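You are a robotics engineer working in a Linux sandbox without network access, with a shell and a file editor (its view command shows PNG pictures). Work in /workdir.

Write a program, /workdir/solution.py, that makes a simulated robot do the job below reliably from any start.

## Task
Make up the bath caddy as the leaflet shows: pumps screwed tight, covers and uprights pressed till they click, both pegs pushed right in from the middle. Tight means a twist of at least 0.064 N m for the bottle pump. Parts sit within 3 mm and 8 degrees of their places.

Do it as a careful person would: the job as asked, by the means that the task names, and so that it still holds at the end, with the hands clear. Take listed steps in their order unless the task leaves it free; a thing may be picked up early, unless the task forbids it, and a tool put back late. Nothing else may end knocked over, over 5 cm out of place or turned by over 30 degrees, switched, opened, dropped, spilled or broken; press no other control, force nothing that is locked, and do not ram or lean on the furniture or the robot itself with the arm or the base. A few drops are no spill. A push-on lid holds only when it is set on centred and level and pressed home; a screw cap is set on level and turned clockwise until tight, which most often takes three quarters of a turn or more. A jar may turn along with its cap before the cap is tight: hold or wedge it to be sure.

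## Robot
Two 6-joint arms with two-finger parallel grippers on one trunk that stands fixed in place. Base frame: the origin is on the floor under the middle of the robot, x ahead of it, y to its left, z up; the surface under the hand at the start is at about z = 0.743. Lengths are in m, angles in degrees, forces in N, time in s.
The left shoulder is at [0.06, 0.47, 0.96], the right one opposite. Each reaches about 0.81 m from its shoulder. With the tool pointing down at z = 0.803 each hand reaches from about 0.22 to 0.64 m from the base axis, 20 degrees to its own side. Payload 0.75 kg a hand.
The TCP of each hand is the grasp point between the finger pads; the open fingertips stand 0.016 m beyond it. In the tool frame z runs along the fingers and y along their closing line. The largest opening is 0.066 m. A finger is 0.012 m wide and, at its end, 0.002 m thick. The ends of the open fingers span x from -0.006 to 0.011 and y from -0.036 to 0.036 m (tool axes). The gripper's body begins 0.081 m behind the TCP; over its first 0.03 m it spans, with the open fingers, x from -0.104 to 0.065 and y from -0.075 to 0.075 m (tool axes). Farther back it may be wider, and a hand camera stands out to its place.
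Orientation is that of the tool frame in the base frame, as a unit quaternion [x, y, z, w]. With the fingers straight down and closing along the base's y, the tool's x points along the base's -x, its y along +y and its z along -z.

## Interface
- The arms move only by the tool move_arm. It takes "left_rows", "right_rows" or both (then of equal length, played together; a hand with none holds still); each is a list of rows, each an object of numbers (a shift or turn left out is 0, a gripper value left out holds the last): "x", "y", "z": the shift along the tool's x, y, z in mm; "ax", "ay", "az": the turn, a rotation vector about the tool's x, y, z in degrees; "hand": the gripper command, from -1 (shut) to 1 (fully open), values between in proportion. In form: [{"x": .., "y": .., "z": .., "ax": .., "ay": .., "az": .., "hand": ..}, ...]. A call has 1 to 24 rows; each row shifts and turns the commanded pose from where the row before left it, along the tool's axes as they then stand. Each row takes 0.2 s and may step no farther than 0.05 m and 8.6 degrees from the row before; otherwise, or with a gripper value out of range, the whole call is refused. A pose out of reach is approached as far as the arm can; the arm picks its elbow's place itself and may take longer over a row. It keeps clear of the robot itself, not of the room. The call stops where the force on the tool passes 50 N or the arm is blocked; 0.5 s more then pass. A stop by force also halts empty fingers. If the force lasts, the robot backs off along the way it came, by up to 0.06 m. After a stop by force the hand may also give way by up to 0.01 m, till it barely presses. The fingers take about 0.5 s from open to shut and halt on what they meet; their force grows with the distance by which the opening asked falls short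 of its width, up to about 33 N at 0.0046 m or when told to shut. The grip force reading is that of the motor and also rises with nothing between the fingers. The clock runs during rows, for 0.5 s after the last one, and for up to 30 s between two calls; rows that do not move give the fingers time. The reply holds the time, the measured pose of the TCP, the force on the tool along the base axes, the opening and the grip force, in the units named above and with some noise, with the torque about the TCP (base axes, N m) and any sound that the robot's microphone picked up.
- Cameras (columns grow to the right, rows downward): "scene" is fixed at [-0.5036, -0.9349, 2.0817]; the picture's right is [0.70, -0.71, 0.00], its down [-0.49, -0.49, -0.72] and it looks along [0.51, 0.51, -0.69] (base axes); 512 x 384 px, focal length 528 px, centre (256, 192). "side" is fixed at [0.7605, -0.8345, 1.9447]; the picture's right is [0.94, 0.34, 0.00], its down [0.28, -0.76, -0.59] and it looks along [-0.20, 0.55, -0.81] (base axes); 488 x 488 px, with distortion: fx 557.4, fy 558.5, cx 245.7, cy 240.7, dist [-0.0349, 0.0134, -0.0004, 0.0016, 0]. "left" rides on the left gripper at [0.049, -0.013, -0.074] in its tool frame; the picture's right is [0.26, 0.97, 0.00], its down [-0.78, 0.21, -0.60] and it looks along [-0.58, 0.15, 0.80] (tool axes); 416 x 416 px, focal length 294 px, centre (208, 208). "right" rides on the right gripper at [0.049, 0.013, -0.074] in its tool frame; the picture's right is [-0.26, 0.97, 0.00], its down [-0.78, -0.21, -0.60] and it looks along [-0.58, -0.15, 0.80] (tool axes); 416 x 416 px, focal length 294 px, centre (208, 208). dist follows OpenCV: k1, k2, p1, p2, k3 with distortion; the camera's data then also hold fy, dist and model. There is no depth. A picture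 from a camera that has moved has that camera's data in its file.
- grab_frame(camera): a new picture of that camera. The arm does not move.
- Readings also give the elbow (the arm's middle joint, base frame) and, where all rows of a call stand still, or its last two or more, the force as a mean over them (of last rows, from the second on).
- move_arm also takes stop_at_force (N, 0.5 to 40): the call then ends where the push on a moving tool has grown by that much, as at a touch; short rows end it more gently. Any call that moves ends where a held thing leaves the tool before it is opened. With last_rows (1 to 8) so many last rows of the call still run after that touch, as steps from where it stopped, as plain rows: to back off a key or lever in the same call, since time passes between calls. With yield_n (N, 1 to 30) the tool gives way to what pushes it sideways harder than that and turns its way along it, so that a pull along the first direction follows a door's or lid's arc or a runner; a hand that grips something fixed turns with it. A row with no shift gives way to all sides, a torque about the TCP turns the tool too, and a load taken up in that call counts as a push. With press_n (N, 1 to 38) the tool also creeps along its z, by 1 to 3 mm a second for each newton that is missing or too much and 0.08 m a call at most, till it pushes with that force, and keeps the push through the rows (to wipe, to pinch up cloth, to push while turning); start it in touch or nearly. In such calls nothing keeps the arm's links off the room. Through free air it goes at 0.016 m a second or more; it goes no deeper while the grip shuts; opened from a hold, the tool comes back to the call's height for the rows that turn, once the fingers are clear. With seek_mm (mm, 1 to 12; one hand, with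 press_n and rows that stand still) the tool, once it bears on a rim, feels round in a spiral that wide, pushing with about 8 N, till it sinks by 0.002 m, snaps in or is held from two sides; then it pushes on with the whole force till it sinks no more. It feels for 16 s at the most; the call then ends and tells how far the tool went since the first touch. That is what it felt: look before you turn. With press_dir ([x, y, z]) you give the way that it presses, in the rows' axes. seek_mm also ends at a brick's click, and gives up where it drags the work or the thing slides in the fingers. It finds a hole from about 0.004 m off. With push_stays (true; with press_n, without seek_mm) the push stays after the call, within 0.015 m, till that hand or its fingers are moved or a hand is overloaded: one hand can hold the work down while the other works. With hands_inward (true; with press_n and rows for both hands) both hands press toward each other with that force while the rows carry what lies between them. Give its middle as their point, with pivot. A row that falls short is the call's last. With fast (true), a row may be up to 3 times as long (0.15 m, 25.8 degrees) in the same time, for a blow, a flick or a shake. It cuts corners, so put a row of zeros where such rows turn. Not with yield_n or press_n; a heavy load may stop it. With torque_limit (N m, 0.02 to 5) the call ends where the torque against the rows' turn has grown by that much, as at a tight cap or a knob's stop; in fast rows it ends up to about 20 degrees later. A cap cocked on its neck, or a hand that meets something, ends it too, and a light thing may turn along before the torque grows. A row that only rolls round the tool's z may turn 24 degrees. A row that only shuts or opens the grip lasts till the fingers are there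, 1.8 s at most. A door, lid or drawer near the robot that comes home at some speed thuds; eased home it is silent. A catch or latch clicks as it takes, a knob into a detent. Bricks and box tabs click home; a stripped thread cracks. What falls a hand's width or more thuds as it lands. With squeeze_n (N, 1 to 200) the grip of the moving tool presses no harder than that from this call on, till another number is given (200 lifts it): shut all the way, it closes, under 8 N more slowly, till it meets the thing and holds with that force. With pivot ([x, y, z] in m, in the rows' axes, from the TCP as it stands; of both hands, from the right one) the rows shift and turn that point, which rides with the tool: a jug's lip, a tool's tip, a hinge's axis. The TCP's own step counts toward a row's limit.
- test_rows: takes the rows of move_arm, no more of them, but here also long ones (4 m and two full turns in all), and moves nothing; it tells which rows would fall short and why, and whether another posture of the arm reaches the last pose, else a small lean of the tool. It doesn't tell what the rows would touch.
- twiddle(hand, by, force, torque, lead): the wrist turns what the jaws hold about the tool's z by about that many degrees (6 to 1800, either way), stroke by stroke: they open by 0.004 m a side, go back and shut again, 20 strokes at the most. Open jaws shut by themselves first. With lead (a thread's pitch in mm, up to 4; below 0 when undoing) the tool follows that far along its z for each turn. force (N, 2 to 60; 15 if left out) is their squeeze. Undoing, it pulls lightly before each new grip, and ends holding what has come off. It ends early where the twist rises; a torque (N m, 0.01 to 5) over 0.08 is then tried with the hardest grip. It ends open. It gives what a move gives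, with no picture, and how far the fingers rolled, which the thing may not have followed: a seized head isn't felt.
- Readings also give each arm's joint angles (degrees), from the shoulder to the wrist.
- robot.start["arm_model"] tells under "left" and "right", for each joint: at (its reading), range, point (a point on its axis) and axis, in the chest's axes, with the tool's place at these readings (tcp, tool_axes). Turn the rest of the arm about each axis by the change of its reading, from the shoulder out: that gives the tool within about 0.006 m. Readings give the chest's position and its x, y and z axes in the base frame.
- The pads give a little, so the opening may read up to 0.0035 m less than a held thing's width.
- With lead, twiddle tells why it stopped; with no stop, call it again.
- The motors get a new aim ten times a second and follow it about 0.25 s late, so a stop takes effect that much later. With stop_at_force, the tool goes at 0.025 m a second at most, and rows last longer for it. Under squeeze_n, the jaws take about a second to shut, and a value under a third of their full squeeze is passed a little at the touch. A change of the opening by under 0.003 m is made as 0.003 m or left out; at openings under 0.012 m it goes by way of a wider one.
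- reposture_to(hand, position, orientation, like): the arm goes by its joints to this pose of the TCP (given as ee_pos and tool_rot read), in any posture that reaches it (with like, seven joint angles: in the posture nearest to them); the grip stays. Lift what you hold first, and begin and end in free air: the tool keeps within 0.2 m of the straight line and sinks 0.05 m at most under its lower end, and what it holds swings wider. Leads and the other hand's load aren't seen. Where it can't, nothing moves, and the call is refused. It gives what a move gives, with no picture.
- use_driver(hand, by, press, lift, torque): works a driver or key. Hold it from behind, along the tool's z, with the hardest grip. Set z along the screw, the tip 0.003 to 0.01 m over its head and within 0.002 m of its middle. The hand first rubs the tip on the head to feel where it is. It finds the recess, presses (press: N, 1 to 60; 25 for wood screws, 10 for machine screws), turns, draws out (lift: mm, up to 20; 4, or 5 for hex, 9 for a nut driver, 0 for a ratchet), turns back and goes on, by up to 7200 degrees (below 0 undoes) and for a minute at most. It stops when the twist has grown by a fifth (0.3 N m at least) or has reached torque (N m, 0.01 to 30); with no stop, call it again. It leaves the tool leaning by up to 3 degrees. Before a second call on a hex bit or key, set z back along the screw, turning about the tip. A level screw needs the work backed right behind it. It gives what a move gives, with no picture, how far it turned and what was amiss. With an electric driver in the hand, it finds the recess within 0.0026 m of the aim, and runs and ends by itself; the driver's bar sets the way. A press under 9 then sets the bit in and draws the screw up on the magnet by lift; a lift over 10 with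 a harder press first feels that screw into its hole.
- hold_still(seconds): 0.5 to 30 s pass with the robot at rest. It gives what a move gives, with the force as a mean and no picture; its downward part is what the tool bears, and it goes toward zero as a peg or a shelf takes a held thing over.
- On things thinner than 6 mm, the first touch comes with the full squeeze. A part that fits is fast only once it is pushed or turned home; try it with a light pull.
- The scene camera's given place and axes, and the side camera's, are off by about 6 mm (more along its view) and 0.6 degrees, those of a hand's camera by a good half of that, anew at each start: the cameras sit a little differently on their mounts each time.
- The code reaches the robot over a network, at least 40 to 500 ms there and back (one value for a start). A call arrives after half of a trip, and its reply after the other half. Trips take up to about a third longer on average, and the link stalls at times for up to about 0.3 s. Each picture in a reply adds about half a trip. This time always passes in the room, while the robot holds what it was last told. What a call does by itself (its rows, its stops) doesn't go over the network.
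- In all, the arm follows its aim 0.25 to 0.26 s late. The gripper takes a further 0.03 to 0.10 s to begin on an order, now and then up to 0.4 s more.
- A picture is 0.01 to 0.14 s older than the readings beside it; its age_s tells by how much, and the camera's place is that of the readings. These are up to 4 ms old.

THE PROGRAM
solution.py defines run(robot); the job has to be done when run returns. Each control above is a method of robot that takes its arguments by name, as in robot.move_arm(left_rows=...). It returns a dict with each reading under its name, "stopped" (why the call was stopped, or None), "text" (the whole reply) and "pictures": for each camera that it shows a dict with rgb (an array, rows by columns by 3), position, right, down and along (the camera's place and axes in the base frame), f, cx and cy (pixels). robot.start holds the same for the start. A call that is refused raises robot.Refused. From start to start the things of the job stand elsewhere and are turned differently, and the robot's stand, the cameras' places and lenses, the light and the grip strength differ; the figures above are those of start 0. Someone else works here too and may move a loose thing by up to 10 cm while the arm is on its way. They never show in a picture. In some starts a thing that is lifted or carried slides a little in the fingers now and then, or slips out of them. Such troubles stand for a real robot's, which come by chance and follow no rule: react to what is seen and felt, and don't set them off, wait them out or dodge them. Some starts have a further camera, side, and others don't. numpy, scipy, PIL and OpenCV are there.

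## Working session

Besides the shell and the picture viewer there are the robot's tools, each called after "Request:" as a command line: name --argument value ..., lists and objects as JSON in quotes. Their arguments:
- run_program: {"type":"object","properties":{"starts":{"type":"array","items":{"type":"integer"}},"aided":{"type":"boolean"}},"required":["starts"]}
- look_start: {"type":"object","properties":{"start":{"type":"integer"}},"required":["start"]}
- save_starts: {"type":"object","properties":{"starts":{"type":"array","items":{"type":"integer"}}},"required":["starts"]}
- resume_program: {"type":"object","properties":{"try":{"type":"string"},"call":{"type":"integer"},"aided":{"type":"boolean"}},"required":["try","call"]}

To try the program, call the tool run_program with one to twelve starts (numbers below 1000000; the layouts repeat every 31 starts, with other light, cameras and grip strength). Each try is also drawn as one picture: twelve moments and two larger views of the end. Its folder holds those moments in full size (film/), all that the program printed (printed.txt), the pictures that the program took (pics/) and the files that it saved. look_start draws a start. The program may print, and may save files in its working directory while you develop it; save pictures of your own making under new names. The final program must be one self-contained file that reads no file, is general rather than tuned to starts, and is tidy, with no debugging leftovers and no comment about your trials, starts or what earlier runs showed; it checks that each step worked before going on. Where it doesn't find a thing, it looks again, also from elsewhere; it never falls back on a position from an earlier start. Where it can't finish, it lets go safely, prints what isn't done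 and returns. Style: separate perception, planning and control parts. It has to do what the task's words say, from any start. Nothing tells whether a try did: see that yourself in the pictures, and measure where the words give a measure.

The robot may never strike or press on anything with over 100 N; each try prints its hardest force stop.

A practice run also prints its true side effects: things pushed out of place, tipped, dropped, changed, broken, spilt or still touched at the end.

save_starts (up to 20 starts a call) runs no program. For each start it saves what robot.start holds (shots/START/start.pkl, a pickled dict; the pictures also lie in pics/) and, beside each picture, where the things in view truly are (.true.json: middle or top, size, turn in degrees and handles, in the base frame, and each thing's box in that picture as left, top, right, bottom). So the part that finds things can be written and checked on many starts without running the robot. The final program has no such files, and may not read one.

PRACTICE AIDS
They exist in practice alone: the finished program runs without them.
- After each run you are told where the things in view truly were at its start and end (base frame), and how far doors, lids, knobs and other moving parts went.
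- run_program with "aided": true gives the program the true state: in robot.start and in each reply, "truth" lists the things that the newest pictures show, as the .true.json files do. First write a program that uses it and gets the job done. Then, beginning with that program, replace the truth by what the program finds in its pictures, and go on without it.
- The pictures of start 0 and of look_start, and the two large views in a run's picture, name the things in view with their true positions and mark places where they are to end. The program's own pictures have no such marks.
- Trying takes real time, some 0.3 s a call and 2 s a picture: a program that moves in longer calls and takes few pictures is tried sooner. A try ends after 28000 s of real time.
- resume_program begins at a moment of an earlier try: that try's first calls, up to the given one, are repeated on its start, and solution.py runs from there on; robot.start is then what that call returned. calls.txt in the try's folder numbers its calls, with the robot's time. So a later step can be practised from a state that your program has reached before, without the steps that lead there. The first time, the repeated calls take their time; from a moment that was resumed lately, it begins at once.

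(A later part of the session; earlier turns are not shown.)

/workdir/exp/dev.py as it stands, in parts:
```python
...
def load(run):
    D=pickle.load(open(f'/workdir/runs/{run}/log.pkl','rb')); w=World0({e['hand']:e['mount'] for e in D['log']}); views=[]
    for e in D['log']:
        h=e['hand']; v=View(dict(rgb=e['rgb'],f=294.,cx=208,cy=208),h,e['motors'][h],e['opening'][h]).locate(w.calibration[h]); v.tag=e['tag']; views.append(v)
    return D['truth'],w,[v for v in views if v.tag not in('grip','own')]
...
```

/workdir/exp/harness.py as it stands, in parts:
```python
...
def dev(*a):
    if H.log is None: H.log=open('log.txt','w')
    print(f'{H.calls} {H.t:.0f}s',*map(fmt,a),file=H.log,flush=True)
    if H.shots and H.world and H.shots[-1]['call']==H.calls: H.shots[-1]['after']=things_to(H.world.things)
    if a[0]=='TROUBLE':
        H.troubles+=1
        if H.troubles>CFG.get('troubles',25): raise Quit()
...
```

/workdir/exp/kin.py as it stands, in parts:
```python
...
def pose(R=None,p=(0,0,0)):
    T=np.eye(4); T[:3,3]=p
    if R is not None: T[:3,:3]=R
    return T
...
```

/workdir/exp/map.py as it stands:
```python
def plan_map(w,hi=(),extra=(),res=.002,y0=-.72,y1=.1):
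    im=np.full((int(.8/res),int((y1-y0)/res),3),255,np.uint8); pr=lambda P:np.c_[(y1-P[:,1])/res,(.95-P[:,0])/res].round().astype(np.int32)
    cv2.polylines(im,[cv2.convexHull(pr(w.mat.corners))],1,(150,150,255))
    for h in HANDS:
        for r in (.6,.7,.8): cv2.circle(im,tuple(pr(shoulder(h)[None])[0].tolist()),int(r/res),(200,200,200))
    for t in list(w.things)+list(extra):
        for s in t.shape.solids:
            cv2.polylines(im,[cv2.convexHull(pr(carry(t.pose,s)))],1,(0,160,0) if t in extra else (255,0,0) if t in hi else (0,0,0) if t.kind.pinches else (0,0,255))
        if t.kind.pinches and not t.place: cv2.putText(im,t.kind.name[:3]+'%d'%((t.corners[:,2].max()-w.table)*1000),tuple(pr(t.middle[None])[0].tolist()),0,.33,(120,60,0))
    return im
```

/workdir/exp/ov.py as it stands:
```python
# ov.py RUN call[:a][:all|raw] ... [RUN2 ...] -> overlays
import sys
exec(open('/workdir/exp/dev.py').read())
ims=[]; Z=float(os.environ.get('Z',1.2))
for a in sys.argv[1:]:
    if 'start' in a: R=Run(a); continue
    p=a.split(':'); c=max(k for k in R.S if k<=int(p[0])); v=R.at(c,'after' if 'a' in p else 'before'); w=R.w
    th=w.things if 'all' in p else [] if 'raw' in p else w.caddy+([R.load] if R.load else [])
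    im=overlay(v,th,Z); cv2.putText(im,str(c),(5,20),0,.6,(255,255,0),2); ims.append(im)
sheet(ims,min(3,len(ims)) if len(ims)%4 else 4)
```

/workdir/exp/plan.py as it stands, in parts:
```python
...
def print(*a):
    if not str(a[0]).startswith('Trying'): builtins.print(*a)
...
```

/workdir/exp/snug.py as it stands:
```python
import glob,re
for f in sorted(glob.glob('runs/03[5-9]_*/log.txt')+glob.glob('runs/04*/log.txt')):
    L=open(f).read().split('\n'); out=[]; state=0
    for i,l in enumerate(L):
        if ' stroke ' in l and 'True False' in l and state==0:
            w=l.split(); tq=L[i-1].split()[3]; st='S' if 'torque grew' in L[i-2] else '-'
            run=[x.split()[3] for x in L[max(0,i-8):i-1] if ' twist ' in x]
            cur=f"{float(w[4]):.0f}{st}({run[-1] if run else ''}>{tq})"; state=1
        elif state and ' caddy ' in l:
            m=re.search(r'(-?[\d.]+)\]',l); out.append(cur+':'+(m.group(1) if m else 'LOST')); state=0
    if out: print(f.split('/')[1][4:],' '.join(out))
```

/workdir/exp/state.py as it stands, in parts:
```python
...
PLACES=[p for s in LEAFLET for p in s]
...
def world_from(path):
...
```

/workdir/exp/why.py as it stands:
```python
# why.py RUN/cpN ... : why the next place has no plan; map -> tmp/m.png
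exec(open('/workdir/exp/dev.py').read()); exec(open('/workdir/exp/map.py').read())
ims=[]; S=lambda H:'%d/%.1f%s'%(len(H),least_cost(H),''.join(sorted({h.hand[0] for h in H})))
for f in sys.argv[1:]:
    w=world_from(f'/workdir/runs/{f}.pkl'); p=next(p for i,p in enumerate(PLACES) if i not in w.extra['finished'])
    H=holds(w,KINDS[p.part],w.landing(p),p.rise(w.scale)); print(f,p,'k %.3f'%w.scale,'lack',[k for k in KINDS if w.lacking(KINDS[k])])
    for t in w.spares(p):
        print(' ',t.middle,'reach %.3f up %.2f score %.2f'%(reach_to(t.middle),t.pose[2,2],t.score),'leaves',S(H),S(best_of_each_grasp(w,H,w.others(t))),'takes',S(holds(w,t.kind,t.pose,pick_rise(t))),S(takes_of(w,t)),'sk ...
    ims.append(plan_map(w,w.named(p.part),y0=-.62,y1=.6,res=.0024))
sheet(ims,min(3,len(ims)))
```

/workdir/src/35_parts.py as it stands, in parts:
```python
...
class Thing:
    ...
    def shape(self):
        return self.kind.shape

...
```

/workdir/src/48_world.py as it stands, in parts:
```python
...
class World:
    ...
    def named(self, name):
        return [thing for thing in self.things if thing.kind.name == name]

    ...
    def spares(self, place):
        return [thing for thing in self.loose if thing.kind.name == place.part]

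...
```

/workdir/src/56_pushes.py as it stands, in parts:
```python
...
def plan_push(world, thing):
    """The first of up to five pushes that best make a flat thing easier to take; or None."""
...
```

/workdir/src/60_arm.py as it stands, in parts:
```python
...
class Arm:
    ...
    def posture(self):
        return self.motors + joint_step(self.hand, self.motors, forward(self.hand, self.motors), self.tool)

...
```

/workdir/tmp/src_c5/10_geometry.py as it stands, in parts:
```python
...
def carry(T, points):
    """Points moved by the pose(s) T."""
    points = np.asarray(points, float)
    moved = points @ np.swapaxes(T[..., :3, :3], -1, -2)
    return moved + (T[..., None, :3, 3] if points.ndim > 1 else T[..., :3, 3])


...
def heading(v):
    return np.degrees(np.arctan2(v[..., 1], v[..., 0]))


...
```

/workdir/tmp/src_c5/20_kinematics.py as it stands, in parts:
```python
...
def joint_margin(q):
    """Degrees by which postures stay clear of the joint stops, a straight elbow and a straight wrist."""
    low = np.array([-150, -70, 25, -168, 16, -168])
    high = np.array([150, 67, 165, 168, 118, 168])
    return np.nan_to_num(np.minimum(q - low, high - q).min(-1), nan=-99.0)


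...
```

Request:
run_program --starts '[6,8,5,9,10,48]'

```text
start 6: the program ran to its end; ended at 2649 s after 1271 calls; force stops 0; side effects: none; picture: runs/040_start6/film.png
truly, at the start (base frame, m): caddy base middle [0.579, -0.076, 0.762], turned -88.0 degrees; blue refill bottle middle [0.458, -0.069, 0.79], turned 87.0 degrees; pink refill bottle middle [0.446, 0.4, 0.79], turned -167.0 degrees; green refill bottle middle [0.759, 0.206, 0.79], turned -59.0 degrees; yellow refill bottle middle [0.631, 0.286, 0.79], turned 113.0 degrees; orange wrapped soap middle [0.41, -0.198, 0.777], turned -28.0 degrees; black wrapped soap middle [0.724, -0.12, 0.777], turned 171.0 degrees; wooden bath token middle [0.69, -0.412, 0.785], turned -87.0 degrees; caddy handle middle [0.48, -0.395, 0.755], turned -108.0 degrees; locking peg middle [0.58, -0.496, 0.757], turned -107.0 degrees; locking peg middle [0.607, -0.31, 0.757], turned -15.0 degrees; bottle pump middle [0.634, 0.406, 0.761], turned -6.0 degrees; clear pump cover middle [0.461, 0.087, 0.767], turned -62.0 degrees; bottle pump middle [0.518, 0.284, 0.761], turned 172.0 degrees; clear pump cover middle [0.431, 0.181, 0.767], turned 10.0 degrees; bottle pump middle [0.543, 0.211, 0.801], turned -24.0 degrees
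truly, at the end (base frame, m): caddy base middle [0.395, -0.003, 0.762], turned -89.0 degrees; blue refill bottle middle [0.429, 0.055, 0.796], turned -179.0 degrees; pink refill bottle middle [0.431, -0.061, 0.796], turned -89.0 degrees; green refill bottle middle [0.358, 0.055, 0.796], turned -179.0 degrees; yellow refill bottle middle [0.36, -0.062, 0.796], turned 1.0 degrees; orange wrapped soap middle [0.431, -0.003, 0.783], turned 91.0 degrees; black wrapped soap middle [0.359, -0.004, 0.783], turned -90.0 degrees; wooden bath token middle [0.395, -0.003, 0.787], turned -89.0 degrees; caddy handle middle [0.48, -0.395, 0.755], turned -108.0 degrees; locking peg middle [0.58, -0.496, 0.757], turned -107.0 degrees; locking peg middle [0.607, -0.31, 0.757], turned -15.0 degrees; bottle pump middle [0.431, -0.061, 0.815], turned 55.0 degrees; clear pump cover middle [0.36, -0.062, 0.842], turned 162.0 degrees; bottle pump middle [0.358, 0.055, 0.815], turned 112.0 degrees; clear pump cover middle [0.429, 0.055, 0.842], turned 83.0 degrees; bottle pump middle [0.429, 0.055, 0.815], turned 157.0 degrees
done 16 of 20; troubles 13 cpu 231

start 8: the program ran to its end; ended at 2965 s after 1465 calls; force stops 0; side effects: none; picture: runs/040_start8/film.png
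truly, at the start (base frame, m): caddy base middle [0.497, 0.066, 0.745], turned -89.0 degrees; blue refill bottle middle [0.302, 0.364, 0.774], turned 72.0 degrees; pink refill bottle middle [0.661, 0.01, 0.774], turned 117.0 degrees; green refill bottle middle [0.601, 0.163, 0.774], turned -4.0 degrees; yellow refill bottle middle [0.765, 0.395, 0.774], turned -33.0 degrees; orange wrapped soap middle [0.746, -0.299, 0.761], turned -117.0 degrees; black wrapped soap middle [0.382, -0.043, 0.761], turned 10.0 degrees; wooden bath token middle [0.606, -0.283, 0.768], turned -89.0 degrees; caddy handle middle [0.349, -0.251, 0.738], turned -73.0 degrees; locking peg middle [0.471, -0.191, 0.74], turned -106.0 degrees; locking peg middle [0.458, -0.288, 0.74], turned -180.0 degrees; bottle pump middle [0.552, 0.435, 0.745], turned -50.0 degrees; clear pump cover middle [0.355, 0.193, 0.75], turned -60.0 degrees; bottle pump middle [0.579, 0.322, 0.75], turned -50.0 degrees; clear pump cover middle [0.354, 0.268, 0.75], turned 89.0 degrees; bottle pump middle [0.491, 0.325, 0.785], turned -89.0 degrees
truly, at the end (base frame, m): caddy base middle [0.387, 0.011, 0.745], turned -98.0 degrees; blue refill bottle middle [0.431, 0.065, 0.78], turned 171.0 degrees; pink refill bottle middle [0.415, -0.052, 0.78], turned 172.0 degrees; green refill bottle middle [0.359, 0.075, 0.78], turned -99.0 degrees; yellow refill bottle middle [0.344, -0.043, 0.78], turned 172.0 degrees; orange wrapped soap middle [0.424, 0.006, 0.766], turned -98.0 degrees; black wrapped soap middle [0.352, 0.016, 0.766], turned 82.0 degrees; wooden bath token middle [0.388, 0.011, 0.771], turned -98.0 degrees; caddy handle middle [0.388, 0.011, 0.884], turned 82.0 degrees; locking peg middle [0.375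, -0.087, 0.898], turned -98.0 degrees; locking peg middle [0.401, 0.109, 0.898], turned 83.0 degrees; bottle pump middle [0.359, 0.075, 0.799], turned -51.0 degrees; clear pump cover middle [0.431, 0.065, 0.827], turned 87.0 degrees; bottle pump middle [0.415, -0.052, 0.799], turned -97.0 degrees; clear pump cover middle [0.415, -0.052, 0.827], turned -170.0 degrees; bottle pump middle [0.344, -0.043, 0.801], turned -160.0 degrees
done 20 of 20; troubles 6 cpu 274

start 5: the program ran to its end; ended at 2373 s after 1067 calls; force stops 0; side effects: none; picture: runs/040_start5/film.png
truly, at the start (base frame, m): caddy base middle [0.469, -0.065, 0.754], turned 17.0 degrees; blue refill bottle middle [0.372, 0.337, 0.783], turned -27.0 degrees; pink refill bottle middle [0.668, 0.074, 0.783], turned -75.0 degrees; green refill bottle middle [0.682, 0.385, 0.783], turned -82.0 degrees; yellow refill bottle middle [0.538, 0.437, 0.783], turned 166.0 degrees; orange wrapped soap middle [0.298, -0.237, 0.77], turned 168.0 degrees; black wrapped soap middle [0.444, -0.284, 0.77], turned -17.0 degrees; wooden bath token middle [0.558, -0.44, 0.777], turned -96.0 degrees; caddy handle middle [0.369, -0.331, 0.746], turned -100.0 degrees; locking peg middle [0.302, -0.396, 0.748], turned -110.0 degrees; locking peg middle [0.681, -0.498, 0.748], turned -128.0 degrees; clear pump cover middle [0.36, 0.131, 0.759], turned -140.0 degrees; bottle pump middle [0.487, 0.223, 0.753], turned 158.0 degrees; clear pump cover middle [0.467, 0.143, 0.759], turned 33.0 degrees; bottle pump middle [0.525, 0.179, 0.794], turned -96.0 degrees; clear pump cover middle [0.427, 0.251, 0.759], turned -115.0 degrees
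truly, at the end (base frame, m): caddy base middle [0.419, -0.104, 0.754], turned -48.0 degrees; blue refill bottle middle [0.405, -0.034, 0.789], turned 42.0 degrees; pink refill bottle middle [0.489, -0.124, 0.789], turned 41.0 degrees; green refill bottle middle [0.35, -0.084, 0.789], turned -138.0 degrees; yellow refill bottle middle [0.433, -0.175, 0.789], turned 131.0 degrees; orange wrapped soap middle [0.447, -0.078, 0.775], turned 132.0 degrees; black wrapped soap middle [0.391, -0.129, 0.775], turned -47.0 degrees; wooden bath token middle [0.42, -0.104, 0.78], turned -48.0 degrees; caddy handle middle [0.42, -0.104, 0.898], turned 133.0 degrees; locking peg middle [0.351, -0.028, 0.912], turned 134.0 degrees; locking peg middle [0.488, -0.18, 0.912], turned -47.0 degrees; bottle pump middle [0.433, -0.175, 0.81], turned 76.0 degrees; clear pump cover middle [0.405, -0.034, 0.839], turned 71.0 degrees; bottle pump middle [0.35, -0.084, 0.81], turned -118.0 degrees; clear pump cover middle [0.433, -0.175, 0.839], turned -17.0 degrees; bottle pump middle [0.405, -0.034, 0.81], turned 60.0 degrees
done 20 of 20; troubles 4 cpu 178

start 9: the program ran to its end; ended at 3061 s after 1398 calls; force stops 2, the hardest at 63 N; side effects: none; picture: runs/040_start9/film.png
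truly, at the start (base frame, m): caddy base middle [0.425, 0.005, 0.763], turned -17.0 degrees; blue refill bottle middle [0.318, 0.18, 0.795], turned -96.0 degrees; pink refill bottle middle [0.608, 0.376, 0.795], turned -99.0 degrees; green refill bottle middle [0.328, 0.292, 0.795], turned -164.0 degrees; yellow refill bottle middle [0.638, 0.084, 0.795], turned -28.0 degrees; orange wrapped soap middle [0.391, -0.195, 0.78], turned 135.0 degrees; black wrapped soap middle [0.603, -0.447, 0.78], turned -27.0 degrees; wooden bath token middle [0.546, -0.404, 0.789], turned -95.0 degrees; caddy handle middle [0.286, -0.316, 0.755], turned -93.0 degrees; locking peg middle [0.428, -0.41, 0.757], turned -88.0 degrees; locking peg middle [0.449, -0.351, 0.757], turned -175.0 degrees; bottle pump middle [0.594, 0.485, 0.762], turned -15.0 degrees; clear pump cover middle [0.404, 0.167, 0.775], turned -93.0 degrees; bottle pump middle [0.544, 0.353, 0.762], turned -10.0 degrees; clear pump cover middle [0.42, 0.261, 0.769], turned 83.0 degrees; bottle pump middle [0.497, 0.217, 0.807], turned -95.0 degrees
truly, at the end (base frame, m): caddy base middle [0.388, 0.23, 0.763], turned 78.0 degrees; blue refill bottle middle [0.335, 0.174, 0.801], turned 168.0 degrees; pink refill bottle middle [0.362, 0.302, 0.801], turned -102.0 degrees; green refill bottle middle [0.414, 0.157, 0.801], turned 168.0 degrees; yellow refill bottle middle [0.441, 0.286, 0.801], turned 78.0 degrees; orange wrapped soap middle [0.348, 0.238, 0.787], turned 78.0 degrees; black wrapped soap middle [0.427, 0.222, 0.787], turned 78.0 degrees; wooden bath token middle [0.388, 0.23, 0.792], turned -102.0 degrees; caddy handle middle [0.389, 0.23, 0.917], turned -102.0 degrees; locking peg middle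 [0.411, 0.338, 0.933], turned 78.0 degrees; locking peg middle [0.378, 0.16, 0.933], turned -101.0 degrees; bottle pump middle [0.335, 0.174, 0.823], turned -87.0 degrees; clear pump cover middle [0.335, 0.174, 0.854], turned -154.0 degrees; bottle pump middle [0.441, 0.286, 0.823], turned -12.0 degrees; clear pump cover middle [0.414, 0.157, 0.854], turned -120.0 degrees; bottle pump middle [0.362, 0.302, 0.823], turned 43.0 degrees
done 19 of 20; troubles 13 cpu 292

start 10: the program ran to its end; ended at 3068 s after 1202 calls; force stops 0; side effects: none; picture: runs/040_start10/film.png
truly, at the start (base frame, m): caddy base middle [0.506, 0.031, 0.752], turned 6.0 degrees; blue refill bottle middle [0.586, 0.334, 0.782], turned -104.0 degrees; pink refill bottle middle [0.56, 0.206, 0.782], turned -96.0 degrees; green refill bottle middle [0.502, 0.546, 0.782], turned -114.0 degrees; yellow refill bottle middle [0.501, 0.472, 0.782], turned 139.0 degrees; orange wrapped soap middle [0.699, -0.258, 0.768], turned -14.0 degrees; black wrapped soap middle [0.52, -0.104, 0.768], turned -119.0 degrees; wooden bath token middle [0.59, -0.296, 0.776], turned -84.0 degrees; caddy handle middle [0.407, -0.205, 0.744], turned -58.0 degrees; locking peg middle [0.426, -0.374, 0.747], turned -115.0 degrees; locking peg middle [0.526, -0.36, 0.747], turned 3.0 degrees; bottle pump middle [0.367, 0.537, 0.751], turned 55.0 degrees; clear pump cover middle [0.296, 0.217, 0.757], turned -117.0 degrees; bottle pump middle [0.394, 0.414, 0.792], turned -43.0 degrees; clear pump cover middle [0.267, 0.291, 0.757], turned -21.0 degrees; bottle pump middle [0.428, 0.302, 0.792], turned -84.0 degrees
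truly, at the end (base frame, m): caddy base middle [0.387, 0.04, 0.752], turned 74.0 degrees; blue refill bottle middle [0.335, -0.009, 0.787], turned -16.0 degrees; pink refill bottle middle [0.368, 0.109, 0.787], turned 164.0 degrees; green refill bottle middle [0.406, -0.029, 0.787], turned -106.0 degrees; yellow refill bottle middle [0.44, 0.087, 0.787], turned 74.0 degrees; orange wrapped soap middle [0.352, 0.051, 0.774], turned -106.0 degrees; black wrapped soap middle [0.423, 0.03, 0.774], turned -106.0 degrees; wooden bath token middle [0.388, 0.041, 0.779], turned -106.0 degrees; caddy handle middle [0.387, 0.04, 0.894], turned -106.0 degrees; locking peg middle [0.414, 0.138, 0.908], turned 75.0 degrees; locking peg middle [0.359, -0.058, 0.908], turned -106.0 degrees; bottle pump middle [0.335, -0.009, 0.808], turned 148.0 degrees; clear pump cover middle [0.335, -0.009, 0.836], turned 144.0 degrees; bottle pump middle [0.44, 0.087, 0.808], turned -52.0 degrees; clear pump cover middle [0.406, -0.029, 0.836], turned 156.0 degrees; bottle pump middle [0.406, -0.029, 0.808], turned 142.0 degrees
done 20 of 20; troubles 1 cpu 203

start 48: the program ran to its end; ended at 2418 s after 1107 calls; force stops 0; side effects: none; picture: runs/040_start48/film.png
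truly, at the start (base frame, m): caddy base middle [0.538, 0.026, 0.747], turned -90.0 degrees; blue refill bottle middle [0.649, 0.373, 0.778], turned 66.0 degrees; pink refill bottle middle [0.685, 0.267, 0.778], turned -153.0 degrees; green refill bottle middle [0.445, 0.507, 0.778], turned -134.0 degrees; yellow refill bottle middle [0.385, 0.344, 0.778], turned -156.0 degrees; orange wrapped soap middle [0.669, 0.105, 0.764], turned -133.0 degrees; black wrapped soap middle [0.467, -0.156, 0.764], turned -97.0 degrees; wooden bath token middle [0.632, -0.341, 0.772], turned -92.0 degrees; caddy handle middle [0.364, -0.164, 0.739], turned -94.0 degrees; locking peg middle [0.49, -0.407, 0.741], turned 103.0 degrees; locking peg middle [0.517, -0.248, 0.741], turned 11.0 degrees; bottle pump middle [0.545, 0.489, 0.746], turned -95.0 degrees; clear pump cover middle [0.397, 0.205, 0.752], turned -43.0 degrees; bottle pump middle [0.591, 0.346, 0.747], turned -7.0 degrees; clear pump cover middle [0.473, 0.275, 0.759], turned -75.0 degrees; bottle pump middle [0.609, 0.271, 0.747], turned 159.0 degrees
truly, at the end (base frame, m): caddy base middle [0.399, 0.011, 0.747], turned -91.0 degrees; blue refill bottle middle [0.44, 0.075, 0.784], turned -3.0 degrees; pink refill bottle middle [0.437, -0.055, 0.784], turned 179.0 degrees; green refill bottle middle [0.361, 0.077, 0.784], turned 88.0 degrees; yellow refill bottle middle [0.357, -0.053, 0.784], turned -91.0 degrees; orange wrapped soap middle [0.439, 0.009, 0.77], turned -91.0 degrees; black wrapped soap middle [0.358, 0.011, 0.77], turned 89.0 degrees; wooden bath token middle [0.399, 0.011, 0.775], turned -91.0 degrees; caddy handle middle [0.372, -0.284, 0.739], turned -89.0 degrees; locking peg middle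 [0.49, -0.407, 0.741], turned 103.0 degrees; locking peg middle [0.517, -0.248, 0.741], turned 11.0 degrees; bottle pump middle [0.44, 0.075, 0.806], turned 122.0 degrees; clear pump cover middle [0.361, 0.077, 0.836], turned 76.0 degrees; bottle pump middle [0.357, -0.053, 0.806], turned 130.0 degrees; clear pump cover middle [0.44, 0.075, 0.836], turned 44.0 degrees; bottle pump middle [0.361, 0.077, 0.806], turned 136.0 degrees
done 16 of 20; troubles 13 cpu 212
```

```bash
cd /workdir; python exp/snug.py | tail -6; for s in 6 48 8; do echo "#### $s"; tools/brief 040_start$s 30 | cut -d' ' -f1,3- | cut -c1-110;  grep "PUSH\|pushed" runs/040_start$s/log.txt | cut -d' ' -f1,3- | cut -c1-120 | head -24; done
```

```text
start10 678S(0.11>0.00):0 678S(0.17>0.04):-0.2 681S(0.08>0.03):-0.3 691S(0.21>0.00):0
start48 662S(0.17>0.04):-0 660S(0.19>0.02):-0 661S(0.14>0.02):-0.1 661S(0.16>0.09):-0
start5 593S(0.13>0.01):0 594S(0.18>0.00):0 573S(0.18>0.06):-0.1 587S(0.25>0.07):-0
start6 824S(0.11>0.03):0 752S(0.12>0.02):0 828S(0.07>0.04):-0.1 752S(0.13>0.03):-0.1
start8 564S(0.24>0.01):-0 614S(0.12>0.12):0 564S(0.08>0.05):0.1 423S(0.14>0.01):0.1
start9 626S(0.12>0.03):0 636S(0.10>0.04):0 626S(0.14>0.00):0.1 639S(0.30>0.11):-0.1
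#### 6
198 ===== front black soap cpu 78 real 372
198 MOVE black soap right 111 final cost 13.5 17.7 at [722.7 -118.9 774.5] tilt 53.0 q [32 66 45 -38 22 78]
208 TROUBLE the black soap is askew in the fingers
1099 ===== right upright cpu 179 real 2168
1039 MOVE upright right 176 final cost 1.41 5.26 at [519.3 -521 754] tilt 15.0 q [7 37 96 -20 48 -77]
1099 TROUBLE no plan
1117 TROUBLE no plan
1132 TROUBLE no plan
1147 TROUBLE no plan
1162 TROUBLE no plan
1178 TROUBLE no plan
1193 TROUBLE no plan
1208 TROUBLE no plan
1208 ===== right upright cpu 212 real 2298
1223 TROUBLE no plan
1239 TROUBLE no plan
1255 TROUBLE no plan
1271 TROUBLE no plan
951 PUSH upright right cost 5.44 tilt 32.0 at [747.8 -361.6 754] 88.7 to [745.5 -461.6 754] 88.7
954 pushed [2.7 -0.4 8.1 0 -0.6 -0.1]
956 pushed [4.6 10.3 8 0.5 -1.4 0.8]
974 PUSH upright right cost 1.86 tilt 39.3 at [749.5 -420.7 754] 84.3 to [742.2 -493.7 754] 84.3
977 pushed [3.6 -0.1 7.2 0.3 -1 -0]
979 pushed [0.6 0.7 2.2 -0 -0.2 0.1]
997 PUSH upright right cost 1.36 tilt 39.2 at [741.9 -496.6 754] 86.0 to [703.2 -476.1 754] 38.0
1000 pushed [-0.4 -1 -0.3 -0 -0.1 -0.1]
1002 pushed [1.5 -2.9 3.3 -0 -0.5 -0.5]
#### 48
582 ===== front right pump cpu 111 real 1282
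582 MOVE pump left 201 via cost 9.41 18.0 at [590.5 343.2 746.9] tilt 17.8 q [-8 66 40 -13 87 -97]
591 TROUBLE the left arm does not reach
633 MOVE pump left 6 final cost 1.40 2.24 at [508.5 529.9 746.5] tilt 46.0 q [26 56 73 -39 82 137]
637 TROUBLE things have moved at the pump
755 ===== back right cover cpu 131 real 1627
755 MOVE cover left 34 final cost 1.88 4.52 at [468.1 347.9 752.4] tilt 30.0 q [-1 37 103 -39 52 124]
758 TROUBLE things have moved at the cover
917 ===== right upright cpu 150 real 1855
882 MOVE upright right 150 final cost 1.25 2.44 at [633.1 -254.6 828] tilt 44.9 q [7 54 48 46 75 87]
964 TROUBLE no plan
979 TROUBLE no plan
995 TROUBLE no plan
1010 TROUBLE no plan
1027 TROUBLE no plan
1043 TROUBLE no plan
1059 TROUBLE no plan
1075 TROUBLE no plan
1075 ===== right upright cpu 203 real 2070
1092 TROUBLE no plan
1107 TROUBLE no plan
917 PUSH upright right cost 5.12 tilt 38.7 at [693.8 -143.7 740.5] 105.2 to [683.8 -161.1 740.5] 105.2
922 pushed [3.4 1.7 8 0.3 -1.1 0.2]
923 pushed [2.8 3.6 8.2 0.7 -1 0]
941 PUSH upright right cost 2.02 tilt 29.2 at [688.6 -155.2 740.5] 104.5 to [661 -48.7 740.5] 104.5
944 pushed [0.3 0.5 0.8 -0.1 -0.2 0.3]
946 pushed [-0.3 -1.5 -1.5 -0.2 0.1 -0.2]
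#### 8
195 ===== back orange soap cpu 84 real 375
195 MOVE orange soap right 160 final cost 7.84 8.59 at [744 -292.6 758.8] tilt 35.5 q [16 66 42 -5 37 -142]
223 TROUBLE the back orange soap does not sit right
223 MOVE orange soap left 184 final cost 1.83 2.96 at [426.4 0.8 757] tilt 21.0 q [-57 50 67 19 49 117]
265 TROUBLE the orange soap is not where it was put
945 ===== front right cover cpu 172 real 1905
945 MOVE cover left 6 final cost 2.82 3.81 at [351.6 493.9 748.9] tilt 46.9 q [-26 29 151 108 47 -159]
963 TROUBLE the cover is upside down
987 MOVE cover left 6 final cost 2.69 3.63 at [329.1 315.5 748.9] tilt 45.0 q [0 30 138 -79 46 163]
998    >> stopped in row 5 (left hand): the held thing left the tool
1000 TROUBLE the cover has slipped out of the fingers
1078 ===== left upright cpu 199 real 2100
1194 MOVE upright right 173 via cost 2.38 12.5 at [593.3 -74.4 738] tilt 15.0 q [42 65 41 -11 62 43]
1205    >> stopped in row 5 (right hand): the held thing left the tool
1207 TROUBLE the upright has slipped out of the fingers
1357 ===== left peg cpu 257 real 2472
1357 MOVE peg right 1 via cost 0.06 6.09 at [468 -187.5 738.2] tilt 0.00 q [36 48 76 -0 56 -39]
1360 TROUBLE things have moved at the peg
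1078 PUSH upright right cost 5.28 tilt 20.6 at [659.3 -190.5 738] -97.8 to [651.2 -249.9 738] -97.8
1081 pushed [3.5 1.2 8.3 0.3 -0.9 -0]
1083 pushed [1.1 4.4 7.8 0.5 -0.5 0.3]
1101 PUSH upright right cost 2.12 tilt 32.1 at [652.5 -220.2 738] -98.0 to [644.5 -246.3 738] -86.0
1104 pushed [-0.1 2 0.8 0.3 -0.2 0.2]
1105 pushed [1.3 0.9 1.2 0.1 -0.6 0.1]
1123 PUSH upright right cost 2.36 tilt 19.8 at [666 -246.5 738] -73.3 to [680.2 -351.8 738] -121.3
1126 pushed [2.1 1.8 1.6 0.3 -0.3 -0.1]
1128 pushed [0.8 0.7 0.6 0 -0.3 0.1]
1147 PUSH upright right cost 2.36 tilt 23.0 at [675.9 -290.1 738] -86.8 to [665 -395.7 738] -134.8
1150 pushed [3 0.2 5.6 0.3 -0.6 0]
1152 pushed [-1.6 0 -3.4 0.1 0.4 -0]
1171 PUSH upright right cost 1.20 tilt 15.9 at [676.4 -324.4 738] -95.8 to [654.8 -317.5 738] -119.8
1174 pushed [-0.2 -0.8 0.3 0 0.2 -0.1]
1175 pushed [2.5 -3.4 1.8 0 -0.6 -0.3]
```

```bash
cd /workdir; n=$(grep "===== front right pump" runs/040_start8/log.txt | cut -d' ' -f1); m=$(grep "===== back left cover" runs/040_start8/log.txt | cut -d' ' -f1); tools/lg 040_start8 $n $m | tail -32; grep -h -A5 "True True" runs/040_start*/log.txt | grep inspect | cut -d' ' -f3- | tr '\n' ';' | sed 's/inspect//g'
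```

```text
777 over [-0.4 -0.2 0.1 -0 0 -0]
778 gate 63.8 [-1.5 -0.8 53.8 -0.3 0.1 0.1]
781 over [-0.3 0.6 1 0.2 0.1 0.1]
782 gate 7.62 [0.8 -3.1 3.9 -0.6 -0.1 0.2]
784 rubbed
785 gate 7.62 [-1.1 0.2 -1.9 -0.2 0.1 -0]
786 bottom [-1 -0.3 -1.9 -0.3 0 0]
791 caddy 0.74 244 [-0.4 0.2 0.2 0.1 0.1 -0.2]
791 host [-0.7 -1.1 0]
791 inspect 0.84 [0.9 1.1] [-0.5 0.7 4.4]
796 caddy 0.70 225 [0.4 -0.4 -0.8 0.3 -0.2 -0.9]
796 host [-0.1 -0.1 -0]
798 grip [-0.7 0 0.4 0.1 -0.1 -0] 23.4
800 twist 0.06 [-1.9 -3.8 9.2] 0.00
802 twist 0.18 [1 -0.8 11.2] 0.00
804 twist 0.16 [0.5 -0.4 11.2] 0.00
806 twist 0.14 [-1.5 -2.5 12.4] 0.00
807 stroke 317.9 317.9 False False [0.5 0 -4.7] 23.4
810 grip [0.8 0.8 -1.1 0.2 -0 -0.2] 23.8
812 twist 0.14 [-1.7 -3.1 9.5] 0.00
814    >> stopped in row 8 (right hand): the torque grew by the amount asked
815 twist 0.01 [-2.1 -3.7 -0.1] 0.00
816 stroke 105.0 422.9 True False [0.2 -0.7 -2.9] 23.8
819 grip [-0 -0.3 -1.6 0.1 0.3 -0.4] 23.4
821    >> stopped in row 23 (right hand): the torque grew by the amount asked
822 twist 0.06 [-4 -3.7 -0.6] -0.30
823 stroke 31.0 453.8 True True [0.7 -0 -1.7] 23.1
827 caddy 0.57 270 [0.2 -0.3 0.3 -0.2 -0.2 0.1]
827 host [0.4 0.1 -0]
827 inspect 0.82 [1.8 0.6] [-0.3 -1.3 0.4]
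827 ===== back left cover cpu 150 real 1744
827 MOVE cover left 10 final cost 1.49 3.18 at [348.1 196.2 748.9] tilt 21.1 q [-39 42 89 -9 68 -153]
 0.83 [1.7 0.2] [-1.8 0.1 0.3]; 0.85 [0.5 0.1] [0.2 -0.3 0.4]; 0.39 [0.5 0.4] [0 0.1 0.3]; 0.82 [0.6 0.6] [0.3 -0 0.1]; 0.82 [1.3 0.2] [-1.2 -0.4 0.3]; 0.82 [1.5 0.5] [0 -1.2 -0.1]; 0.85 [1.2 0.2] [-0.8 -0.9 0.5]; 0.85 [1.8 0.4] [0.3 -2 0.6]; 0.81 [0.8 0.3] [-0.6 -0.6 0.3]; 0.74 [1.1 0.7] [0 -0.8 0.6]; 0.87 [1.5 0.5] [-0.2 -0 1.4]; 0.78 [1.2 0.4] [-0.4 -1 0.6]; 0.90 [1.5 0.1] [-1 -0.9 0.5]; 0.81 [0.9 0.5] [0.3 -0.3 0.6]; 0.85 [2.4 0.5] [-2.5 -1.3 -0.2]; 0.87 [1.7 0.5] [0.2 -0.8 1.2]; 0.82 [1.3 0.3] [-1.3 -0.1 0]; 0.82 [1 0] [0.1 -1 -0.1]; 0.89 [0.9 0.7] [-0.4 0 0]; 0.82 [1.8 0.6] [-0.3 -1.3 0.4]; 0.86 [0.6 0.2] [0.5 0.6 -0]; 0.82 [1 0.4] [0.3 -0.5 -0.4]; 0.84 [0.8 0.8] [-0.4 0.6 -0.1]; 0.83 [1.1 0.3] [-0.1 -1 -0];
```

```bash
cd /workdir; for s in 10 48 5 6 8 9; do echo -n "$s: "; grep -h "True True" runs/040_start$s/log.txt | cut -d' ' -f4 | tr '\n' ' '; echo -n " start z: "; awk '/=====/{p=($0~/pump/)} p&&/inspect/{print $NF}' runs/040_start$s/log.txt | tr '\n' ' '; echo; done; tools/lg 040_start8 195 290 | grep -v "host\|caddy\|over" | head -40
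```

```text
10: 12.5 12.5 6.99 1.58  start z: 6.1] 0.3] 4.6] 0.4] 5.7] 0.3] 0] 6.1] 0.1] 
48: 1.20 1.93 1.75 1.83  start z: 6.2] 0.3] 4.8] -0.1] 6.5] 0.5] 5.5] 0.6] 
5: 2.32 0.91 20.9 6.45  start z: 4.6] 0.3] 3.2] 0.6] 4.4] 1.4] 5.4] 5] 0.6] 
6: 7.90 5.42 3.71 20.8  start z: 6.7] 0.5] 6.6] 0.6] 6.2] -0.2] 6.7] 1.2] 
8: 19.4 22.8 9.31 31.0  start z: 4.3] 0] 5.6] -0.1] 3.8] 0] 4.4] 0.4] 
9: 9.63 1.83 7.98 2.35  start z: 6.1] -0] 5.6] -0.4] 5.2] -0.1] 6] -0] 
195 inspect 0.80 [1.4 0.7] [-0.9 0.1 -1.2]
195 ===== back orange soap cpu 84 real 375
195 MOVE orange soap right 160 final cost 7.84 8.59 at [744 -292.6 758.8] tilt 35.5 q [16 66 42 -5 37 -142]
198 sight orange soap 0.92 [1.8 0.7]
201 down [-0.4 -0.5 -1 0.2 -0 -0.1] op 66.1 66.0
202 shut [3.7 0.5 3.8 -0 -0.9 -0] op 50.4 56.3
203 lift [-3 -4.7 13.5 -0.3 0.5 0]
206 load 0.74 [6 0.9 3.4 -0.8 10.5 2.8] op 50.0
208 load 0.56 [-1.7 -1.2 2.7 -0.3 -4.7 -2.3] op 49.7
211 gate 21.0 [3 -0.6 13.3 0 -0.6 -0.3]
212 bottom [7 0.9 7.8 0.7 -1.3 -0.4]
217 inspect 0.32 [1.4 1.1] [-0.6 -0.6 0]
223 inspect more 0.39 [9.4 6.8] [3.1 6.9 -8.2]
223 TROUBLE the back orange soap does not sit right
223 MOVE orange soap left 184 final cost 1.83 2.96 at [426.4 0.8 757] tilt 21.0 q [-57 50 67 19 49 117]
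229 sight orange soap 0.42 [3.8 1.1]
232 down [-0.7 -0.7 1.6 -0.2 -0 -0.3] op 56.0 56.5
233 shut [-0.4 -0.2 0.9 -0.2 -0.2 -0.2] op 47.6 47.5
234 lift [-1.5 0.7 14.7 0.3 0.3 -0.4]
237 load 0.56 [-0.1 0.4 1.3 0.6 -2.8 0.2] op 47.6
239 load 0.41 [-2.7 -0.2 2.5 -0.2 -7.6 -0.6] op 47.6
248 watch 0.17 [0.6 -0.7 -0.7 0.1 -0.1 -0] foot [-0.7 0.2 0.9 -0.1 0.1 0.1]
253 gate 21.0 [0.1 2 9.3 0.3 -0.1 0.3]
254 bottom [0.3 -0.1 -3.4 0 -0.1 0.1]
259 inspect 0.48 [2.2 1] [1.3 -0.9 1.1]
265 inspect more 0.26 [3.8 5] [-3 -1.4 -3.4]
265 TROUBLE the orange soap is not where it was put
280 MOVE orange soap left 196 via cost 1.23 8.95 at [434.4 2 770.5] tilt 15.0 q [-54 57 53 12 59 133]
282 sight orange soap 0.43 [1.8 4.5]
286 down [-0.4 0.7 0.8 -0.1 0 0.1] op 65.5 66.0
287 shut [0 -0 0.8 -0.2 -0.1 0] op 47.3 47.5
288 lift [-1.2 0.5 15 0.6 0.1 -0.1]
290 load 0.64 [-2.3 -0.4 8.4 -0.3 -1.1 -0.3] op 47.3
```

```bash
cd /workdir; f=$(ls shots/*/pics/*scene*.true.json | head -1); python -c "
import json,sys
d=json.load(open('$f')); d=d if isinstance(d,list) else list(d.values())[0]
print([x for x in d if 'pump' in str(x)][0])"; export OMP_NUM_THREADS=1; grep -n "inspect" runs/040_start8/log.txt | awk '$1>0' | cut -d' ' -f1,3- | sed -n 12,22p; Z=1.2 python exp/ov.py 040_start8 791:raw 796:raw 827:raw 827:a && echo OK
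```

```text
175:466 inspect 0.86 [1.5 0.5] [0.6 0.7 1.3]
195:499 inspect 0.82 [0.5 0.4] [-0.3 0.5 4.3]
224:555 inspect 0.82 [1.3 0.3] [-1.3 -0.1 0]
257:616 inspect 0.85 [0.4 0.3] [0.1 0.5 5.6]
279:660 inspect 0.82 [1 0] [0.1 -1 -0.1]
305:706 inspect 0.88 [0.4 0.3] [-0.6 -0.1 3.8]
334:760 inspect 0.89 [0.9 0.7] [-0.4 0 0]
354:791 inspect 0.84 [0.9 1.1] [-0.5 0.7 4.4]
374:827 inspect 0.82 [1.8 0.6] [-0.3 -1.3 0.4]
392:853 inspect 0.70 [1.4 0.6] [-1.6 0.5 1.3]
399:864 inspect 0.83 [1.9 0.4] [-1.6 0.6 -0.6]
OKTraceback (most recent call last):
  File "<string>", line 4, in <module>
    print([x for x in d if 'pump' in str(x)][0])
                      ^
TypeError: 'float' object is not iterable
```

View /workdir/tmp/m.png

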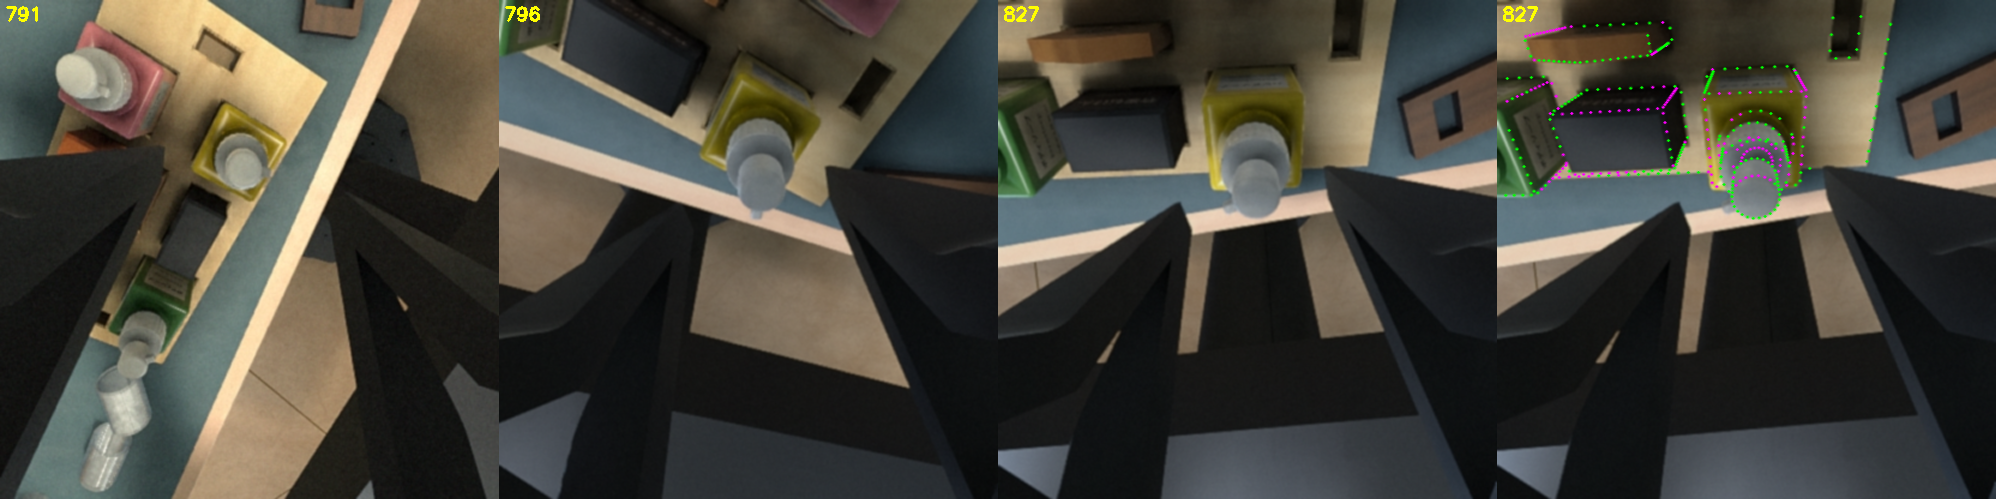

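```bash
cd /workdir; f=$(ls shots/*/pics/*scene*.true.json | head -1); tr -d ' \n' < $f | grep -o '{[^{]*pump"[^}]*}' | head -2
```

```text
{"name":"bottlepump","centre":[0.524,0.458,0.757],"size":[0.027,0.027,0.101],"yaw":-26.0,"tilt":91,"foot_top_z":[0.741,0.773],"box":[190,127,201,142]}
{"name":"bottlepump","centre":[0.416,0.298,0.757],"size":[0.027,0.027,0.101],"yaw":-171.0,"tilt":91,"foot_top_z":[0.741,0.773],"box":[187,158,210,169]}
```

```bash
cd /workdir; export OMP_NUM_THREADS=1; sed -i "s/'drag',bool(plan_drag(w,t))/'push',bool(plan_push(w,t))/" exp/why.py; python exp/why.py 040_start6/cp1208 040_start48/cp917 040_start48/cp1075 && echo OK; tools/lg 040_start6 1002 1100 "MOVE|sight|TROU"; tools/brief 040_start9 50 | cut -d' ' -f1,3- | cut -c1-130
```

```text
040_start6/cp1208 right upright k 0.938 lack []
  [ 0.75 -0.17  0.75] reach 0.751 up -0.00 score 0.87 leaves 394/0.1lr 176/0.1lr takes 0/inf 0/inf skew 166/9.4r 0/inf push False
040_start48/cp917 right upright k 1.042 lack []
  [ 0.69 -0.14  0.74] reach 0.713 up 0.00 score 0.75 leaves 367/0.1lr 170/0.1lr takes 0/inf 0/inf skew 0/inf 0/inf push True
040_start48/cp1075 right upright k 1.042 lack []
  [ 0.67 -0.04  0.74] reach 0.742 up -0.00 score 0.85 leaves 367/0.1lr 170/0.1lr takes 0/inf 0/inf skew 0/inf 0/inf push False
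OK
1021 MOVE upright right 62 via cost 2.12 12.2 at [703.5 -483.7 754] tilt 15.0 q [-6 61 47 10 60 138]
1024 sight upright 0.93 [0.7 0.1]
1039 MOVE upright right 176 final cost 1.41 5.26 at [519.3 -521 754] tilt 15.0 q [7 37 96 -20 48 -77]
1042 sight upright 0.87 [1.2 0]
1099 TROUBLE no plan
112 ===== survey cpu 67 real 244
112 MOVE base left 7 via cost 0.14 0.29 at [424.1 5.8 763] tilt 15.0 q [-55 52 63 12 53 136]
126    >> stopped in row 5 (left hand): the held thing left the tool
128 TROUBLE the base has slipped out of the fingers
395 ===== back left pump cpu 128 real 757
395 MOVE pump left 8 final cost 1.75 2.98 at [591.5 485.8 761.8] tilt 31.6 q [-12 55 64 32 72 -103]
397 TROUBLE things have moved at the pump
624 ===== front right pump cpu 150 real 1385
643 MOVE pump left 6 final cost 1.44 2.55 at [411.2 494.7 762.6] tilt 46.0 q [30 37 111 -47 64 148]
647 TROUBLE things have moved at the pump
762 ===== back right cover cpu 162 real 1667
762 MOVE cover left 6 final cost 2.78 3.47 at [359.9 390.8 768.6] tilt 46.9 q [-40 23 154 122 45 -156]
778 TROUBLE the cover is upside down
925 ===== left upright cpu 178 real 1889
944 MOVE upright right 168 final cost 2.48 4.29 at [394.8 -493.9 756.5] tilt 45.0 q [-27 45 92 28 81 -153]
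951    >> stopped in row 5 (right hand): the held thing left the tool
953 TROUBLE the upright has slipped out of the fingers
1092 ===== left peg cpu 206 real 2140
1092 MOVE peg right 95 final cost 0.73 1.90 at [448.8 -349.9 756.7] tilt 15.0 q [15 41 86 3 67 9]
1118 TROUBLE the right arm does not reach
1119 MOVE peg left 48 final cost 0.70 1.42 at [364.3 89.1 933.7] tilt 0.26 q [-52 30 68 -0 82 -144]
1142 TROUBLE the caddy is not where it was
1143    >> stopped in row 7 (left hand): the force on the tool passed its limit at 63 N (the readings are from after the sto
1144 TROUBLE the left arm was stopped (stopped in row 7 (left hand): the force on the tool passed its limit at 63 N (the rea
1146    >> stopped in row 6 (left hand): the force on the tool passed its limit at 60 N (the readings are from after the sto
1147 TROUBLE the left arm was stopped (stopped in row 6 (left hand): the force on the tool passed its limit at 60 N (the rea
1150    >> heard: thud | stopped in row 14 (left hand): the held thing left the tool
1152 TROUBLE the peg has slipped out of the fingers
1246 ===== right peg cpu 254 real 2469
1207 MOVE peg left 51 final cost 1.44 2.73 at [395.8 -12.6 756.7] tilt 15.0 q [-53 56 55 -12 57 47]
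1246 TROUBLE search
1332 TROUBLE search
1398 TROUBLE search
```

View /workdir/tmp/m.png

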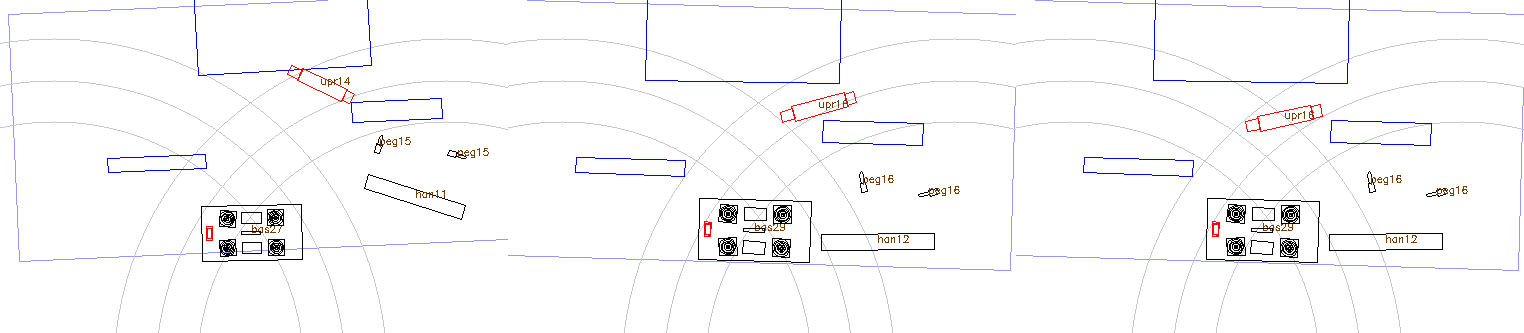

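```bash
cd /workdir; export OMP_NUM_THREADS=1; cat exp/push.py | cut -c1-250; cat > tmp/t.py <<'E'
exec(open('/workdir/exp/dev.py').read())
for f in ('011_start6/world','037_start37/world','038_start6/world','040_start6/world','040_start6/cp198','040_start6/cp1099','032_start17/world','040_start48/world','040_start48/cp917'):
    try: w=world_from(f'/workdir/runs/{f}.pkl')
    except Exception as e: print(f,e); continue
    print(f,[((t.middle*1000).round(),round(heading(t.pose[:3,2])),round(t.score,2)) for t in w.named('upright')],(w.named('leaflet')[0].middle*1000).round())
w=world_from('/workdir/runs/040_start48/cp917.pkl'); t=w.spares([p for p in PLACES if p.part=='upright'][0])[0]
plan_push(w,t); ch=plan_push.chain
for p in ch[0]: print(p.hand,round(p.cost,1),(carry(p.outcome,t.shape.middle)*1000).round(),round(heading(p.outcome[:3,2])),joint_margin(posture(p.hand,p.tools)).min().round(1))
print(ch[1:])
E
python tmp/t.py;  python exp/ov.py 040_start6 200:a:all 208:a:all 1100:a:all  && echo OK
```

```text
exec(open('/workdir/exp/dev.py').read()); exec(open('/workdir/exp/map.py').read())
ims=[]
for r in SURVEYS:
    if int(r[9:]) in [(3,4,6,7,8,14),(15,17,37,21,54,26)][int(sys.argv[1])]:
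        w=world_from(f'/workdir/runs/{r}/world.pkl'); w.things=[t for t in w.things if t.kind.name.split()[-1] not in('soap','bottle','token')]
        t=max(w.named('upright'),key=lambda t:least_cost(takes_of(w,t))); w.things=[o for o in w.things if o is t or o.kind.name!='upright']; t0=time.time(); plan_push.chain=[],99,0; p=plan_push(w,t); ch,tot,n=plan_push.chain
        print(r,'%.1f'%tot,n,['%.1f/%d'%(c.cost,len(c.tools)) for c in ch],'%.0fs'%(time.time()-t0))
        im=plan_map(w,[t],[Thing(t.kind,c.outcome) for c in ch],y0=-.7,y1=.12,res=.0018)
        for c in ch: cv2.polylines(im,[np.c_[(.12-c.tools[:,1,3])/.0018,(.95-c.tools[:,0,3])/.0018].astype('i4')],0,(255,0,255),2)
        im=im[50:300].copy(); cv2.putText(im,r[9:],(3,16),0,.6,(0,0,0),2); ims.append(im)
sheet(ims,2,f'/workdir/tmp/m{sys.argv[1]}.png')
011_start6/world [(array([ 707., -182.,  829.]), 0, np.float64(0.91)), (array([ 748., -361.,  754.]), 89, np.float64(0.8))] [886. -77. 911.]
037_start37/world [(array([ 706., -182.,  830.]), 79, np.float64(0.87)), (array([ 748., -360.,  755.]), 89, np.float64(0.69))] [883. -77. 913.]
038_start6/world [(array([ 706., -182.,  829.]), -74, np.float64(0.89)), (array([ 748., -361.,  754.]), 89, np.float64(0.71))] [883. -77. 912.]
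040_start6/world [(array([ 706., -183.,  829.]), -92, np.float64(0.89)), (array([ 748., -362.,  754.]), 89, np.float64(0.7))] [883. -77. 912.]
040_start6/cp198 [(array([ 706., -183.,  829.]), -92, np.float64(0.89)), (array([ 748., -362.,  754.]), 89, np.float64(0.7))] [883. -77. 912.]
040_start6/cp1099 [(array([ 748., -169.,  754.]), 65, np.float64(0.84)), (array([391.,  98., 834.]), 3, 0.87)] [883. -77. 912.]
032_start17/world [(array([ 633., -254.,  828.]), 140, np.float64(0.87)), (array([ 694., -143.,  740.]), 105, np.float64(0.8))] [856.  36. 897.]
040_start48/world [(array([ 633., -255.,  828.]), 63, np.float64(0.89)), (array([ 694., -144.,  740.]), 105, np.float64(0.75))] [856.  36. 897.]
040_start48/cp917 [(array([401., 122., 830.]), -73, np.float64(0.89)), (array([ 694., -144.,  740.]), 105, np.float64(0.75))] [856.  36. 897.]
right 5.1 [ 684. -161.  740.] 105 -2.2
right 1.9 [665. -90. 740.] 105 -2.0
right 4.9 [ 623. -133.  740.] 165 -2.4
(np.float64(14.219167203357568), 50)
OK
```

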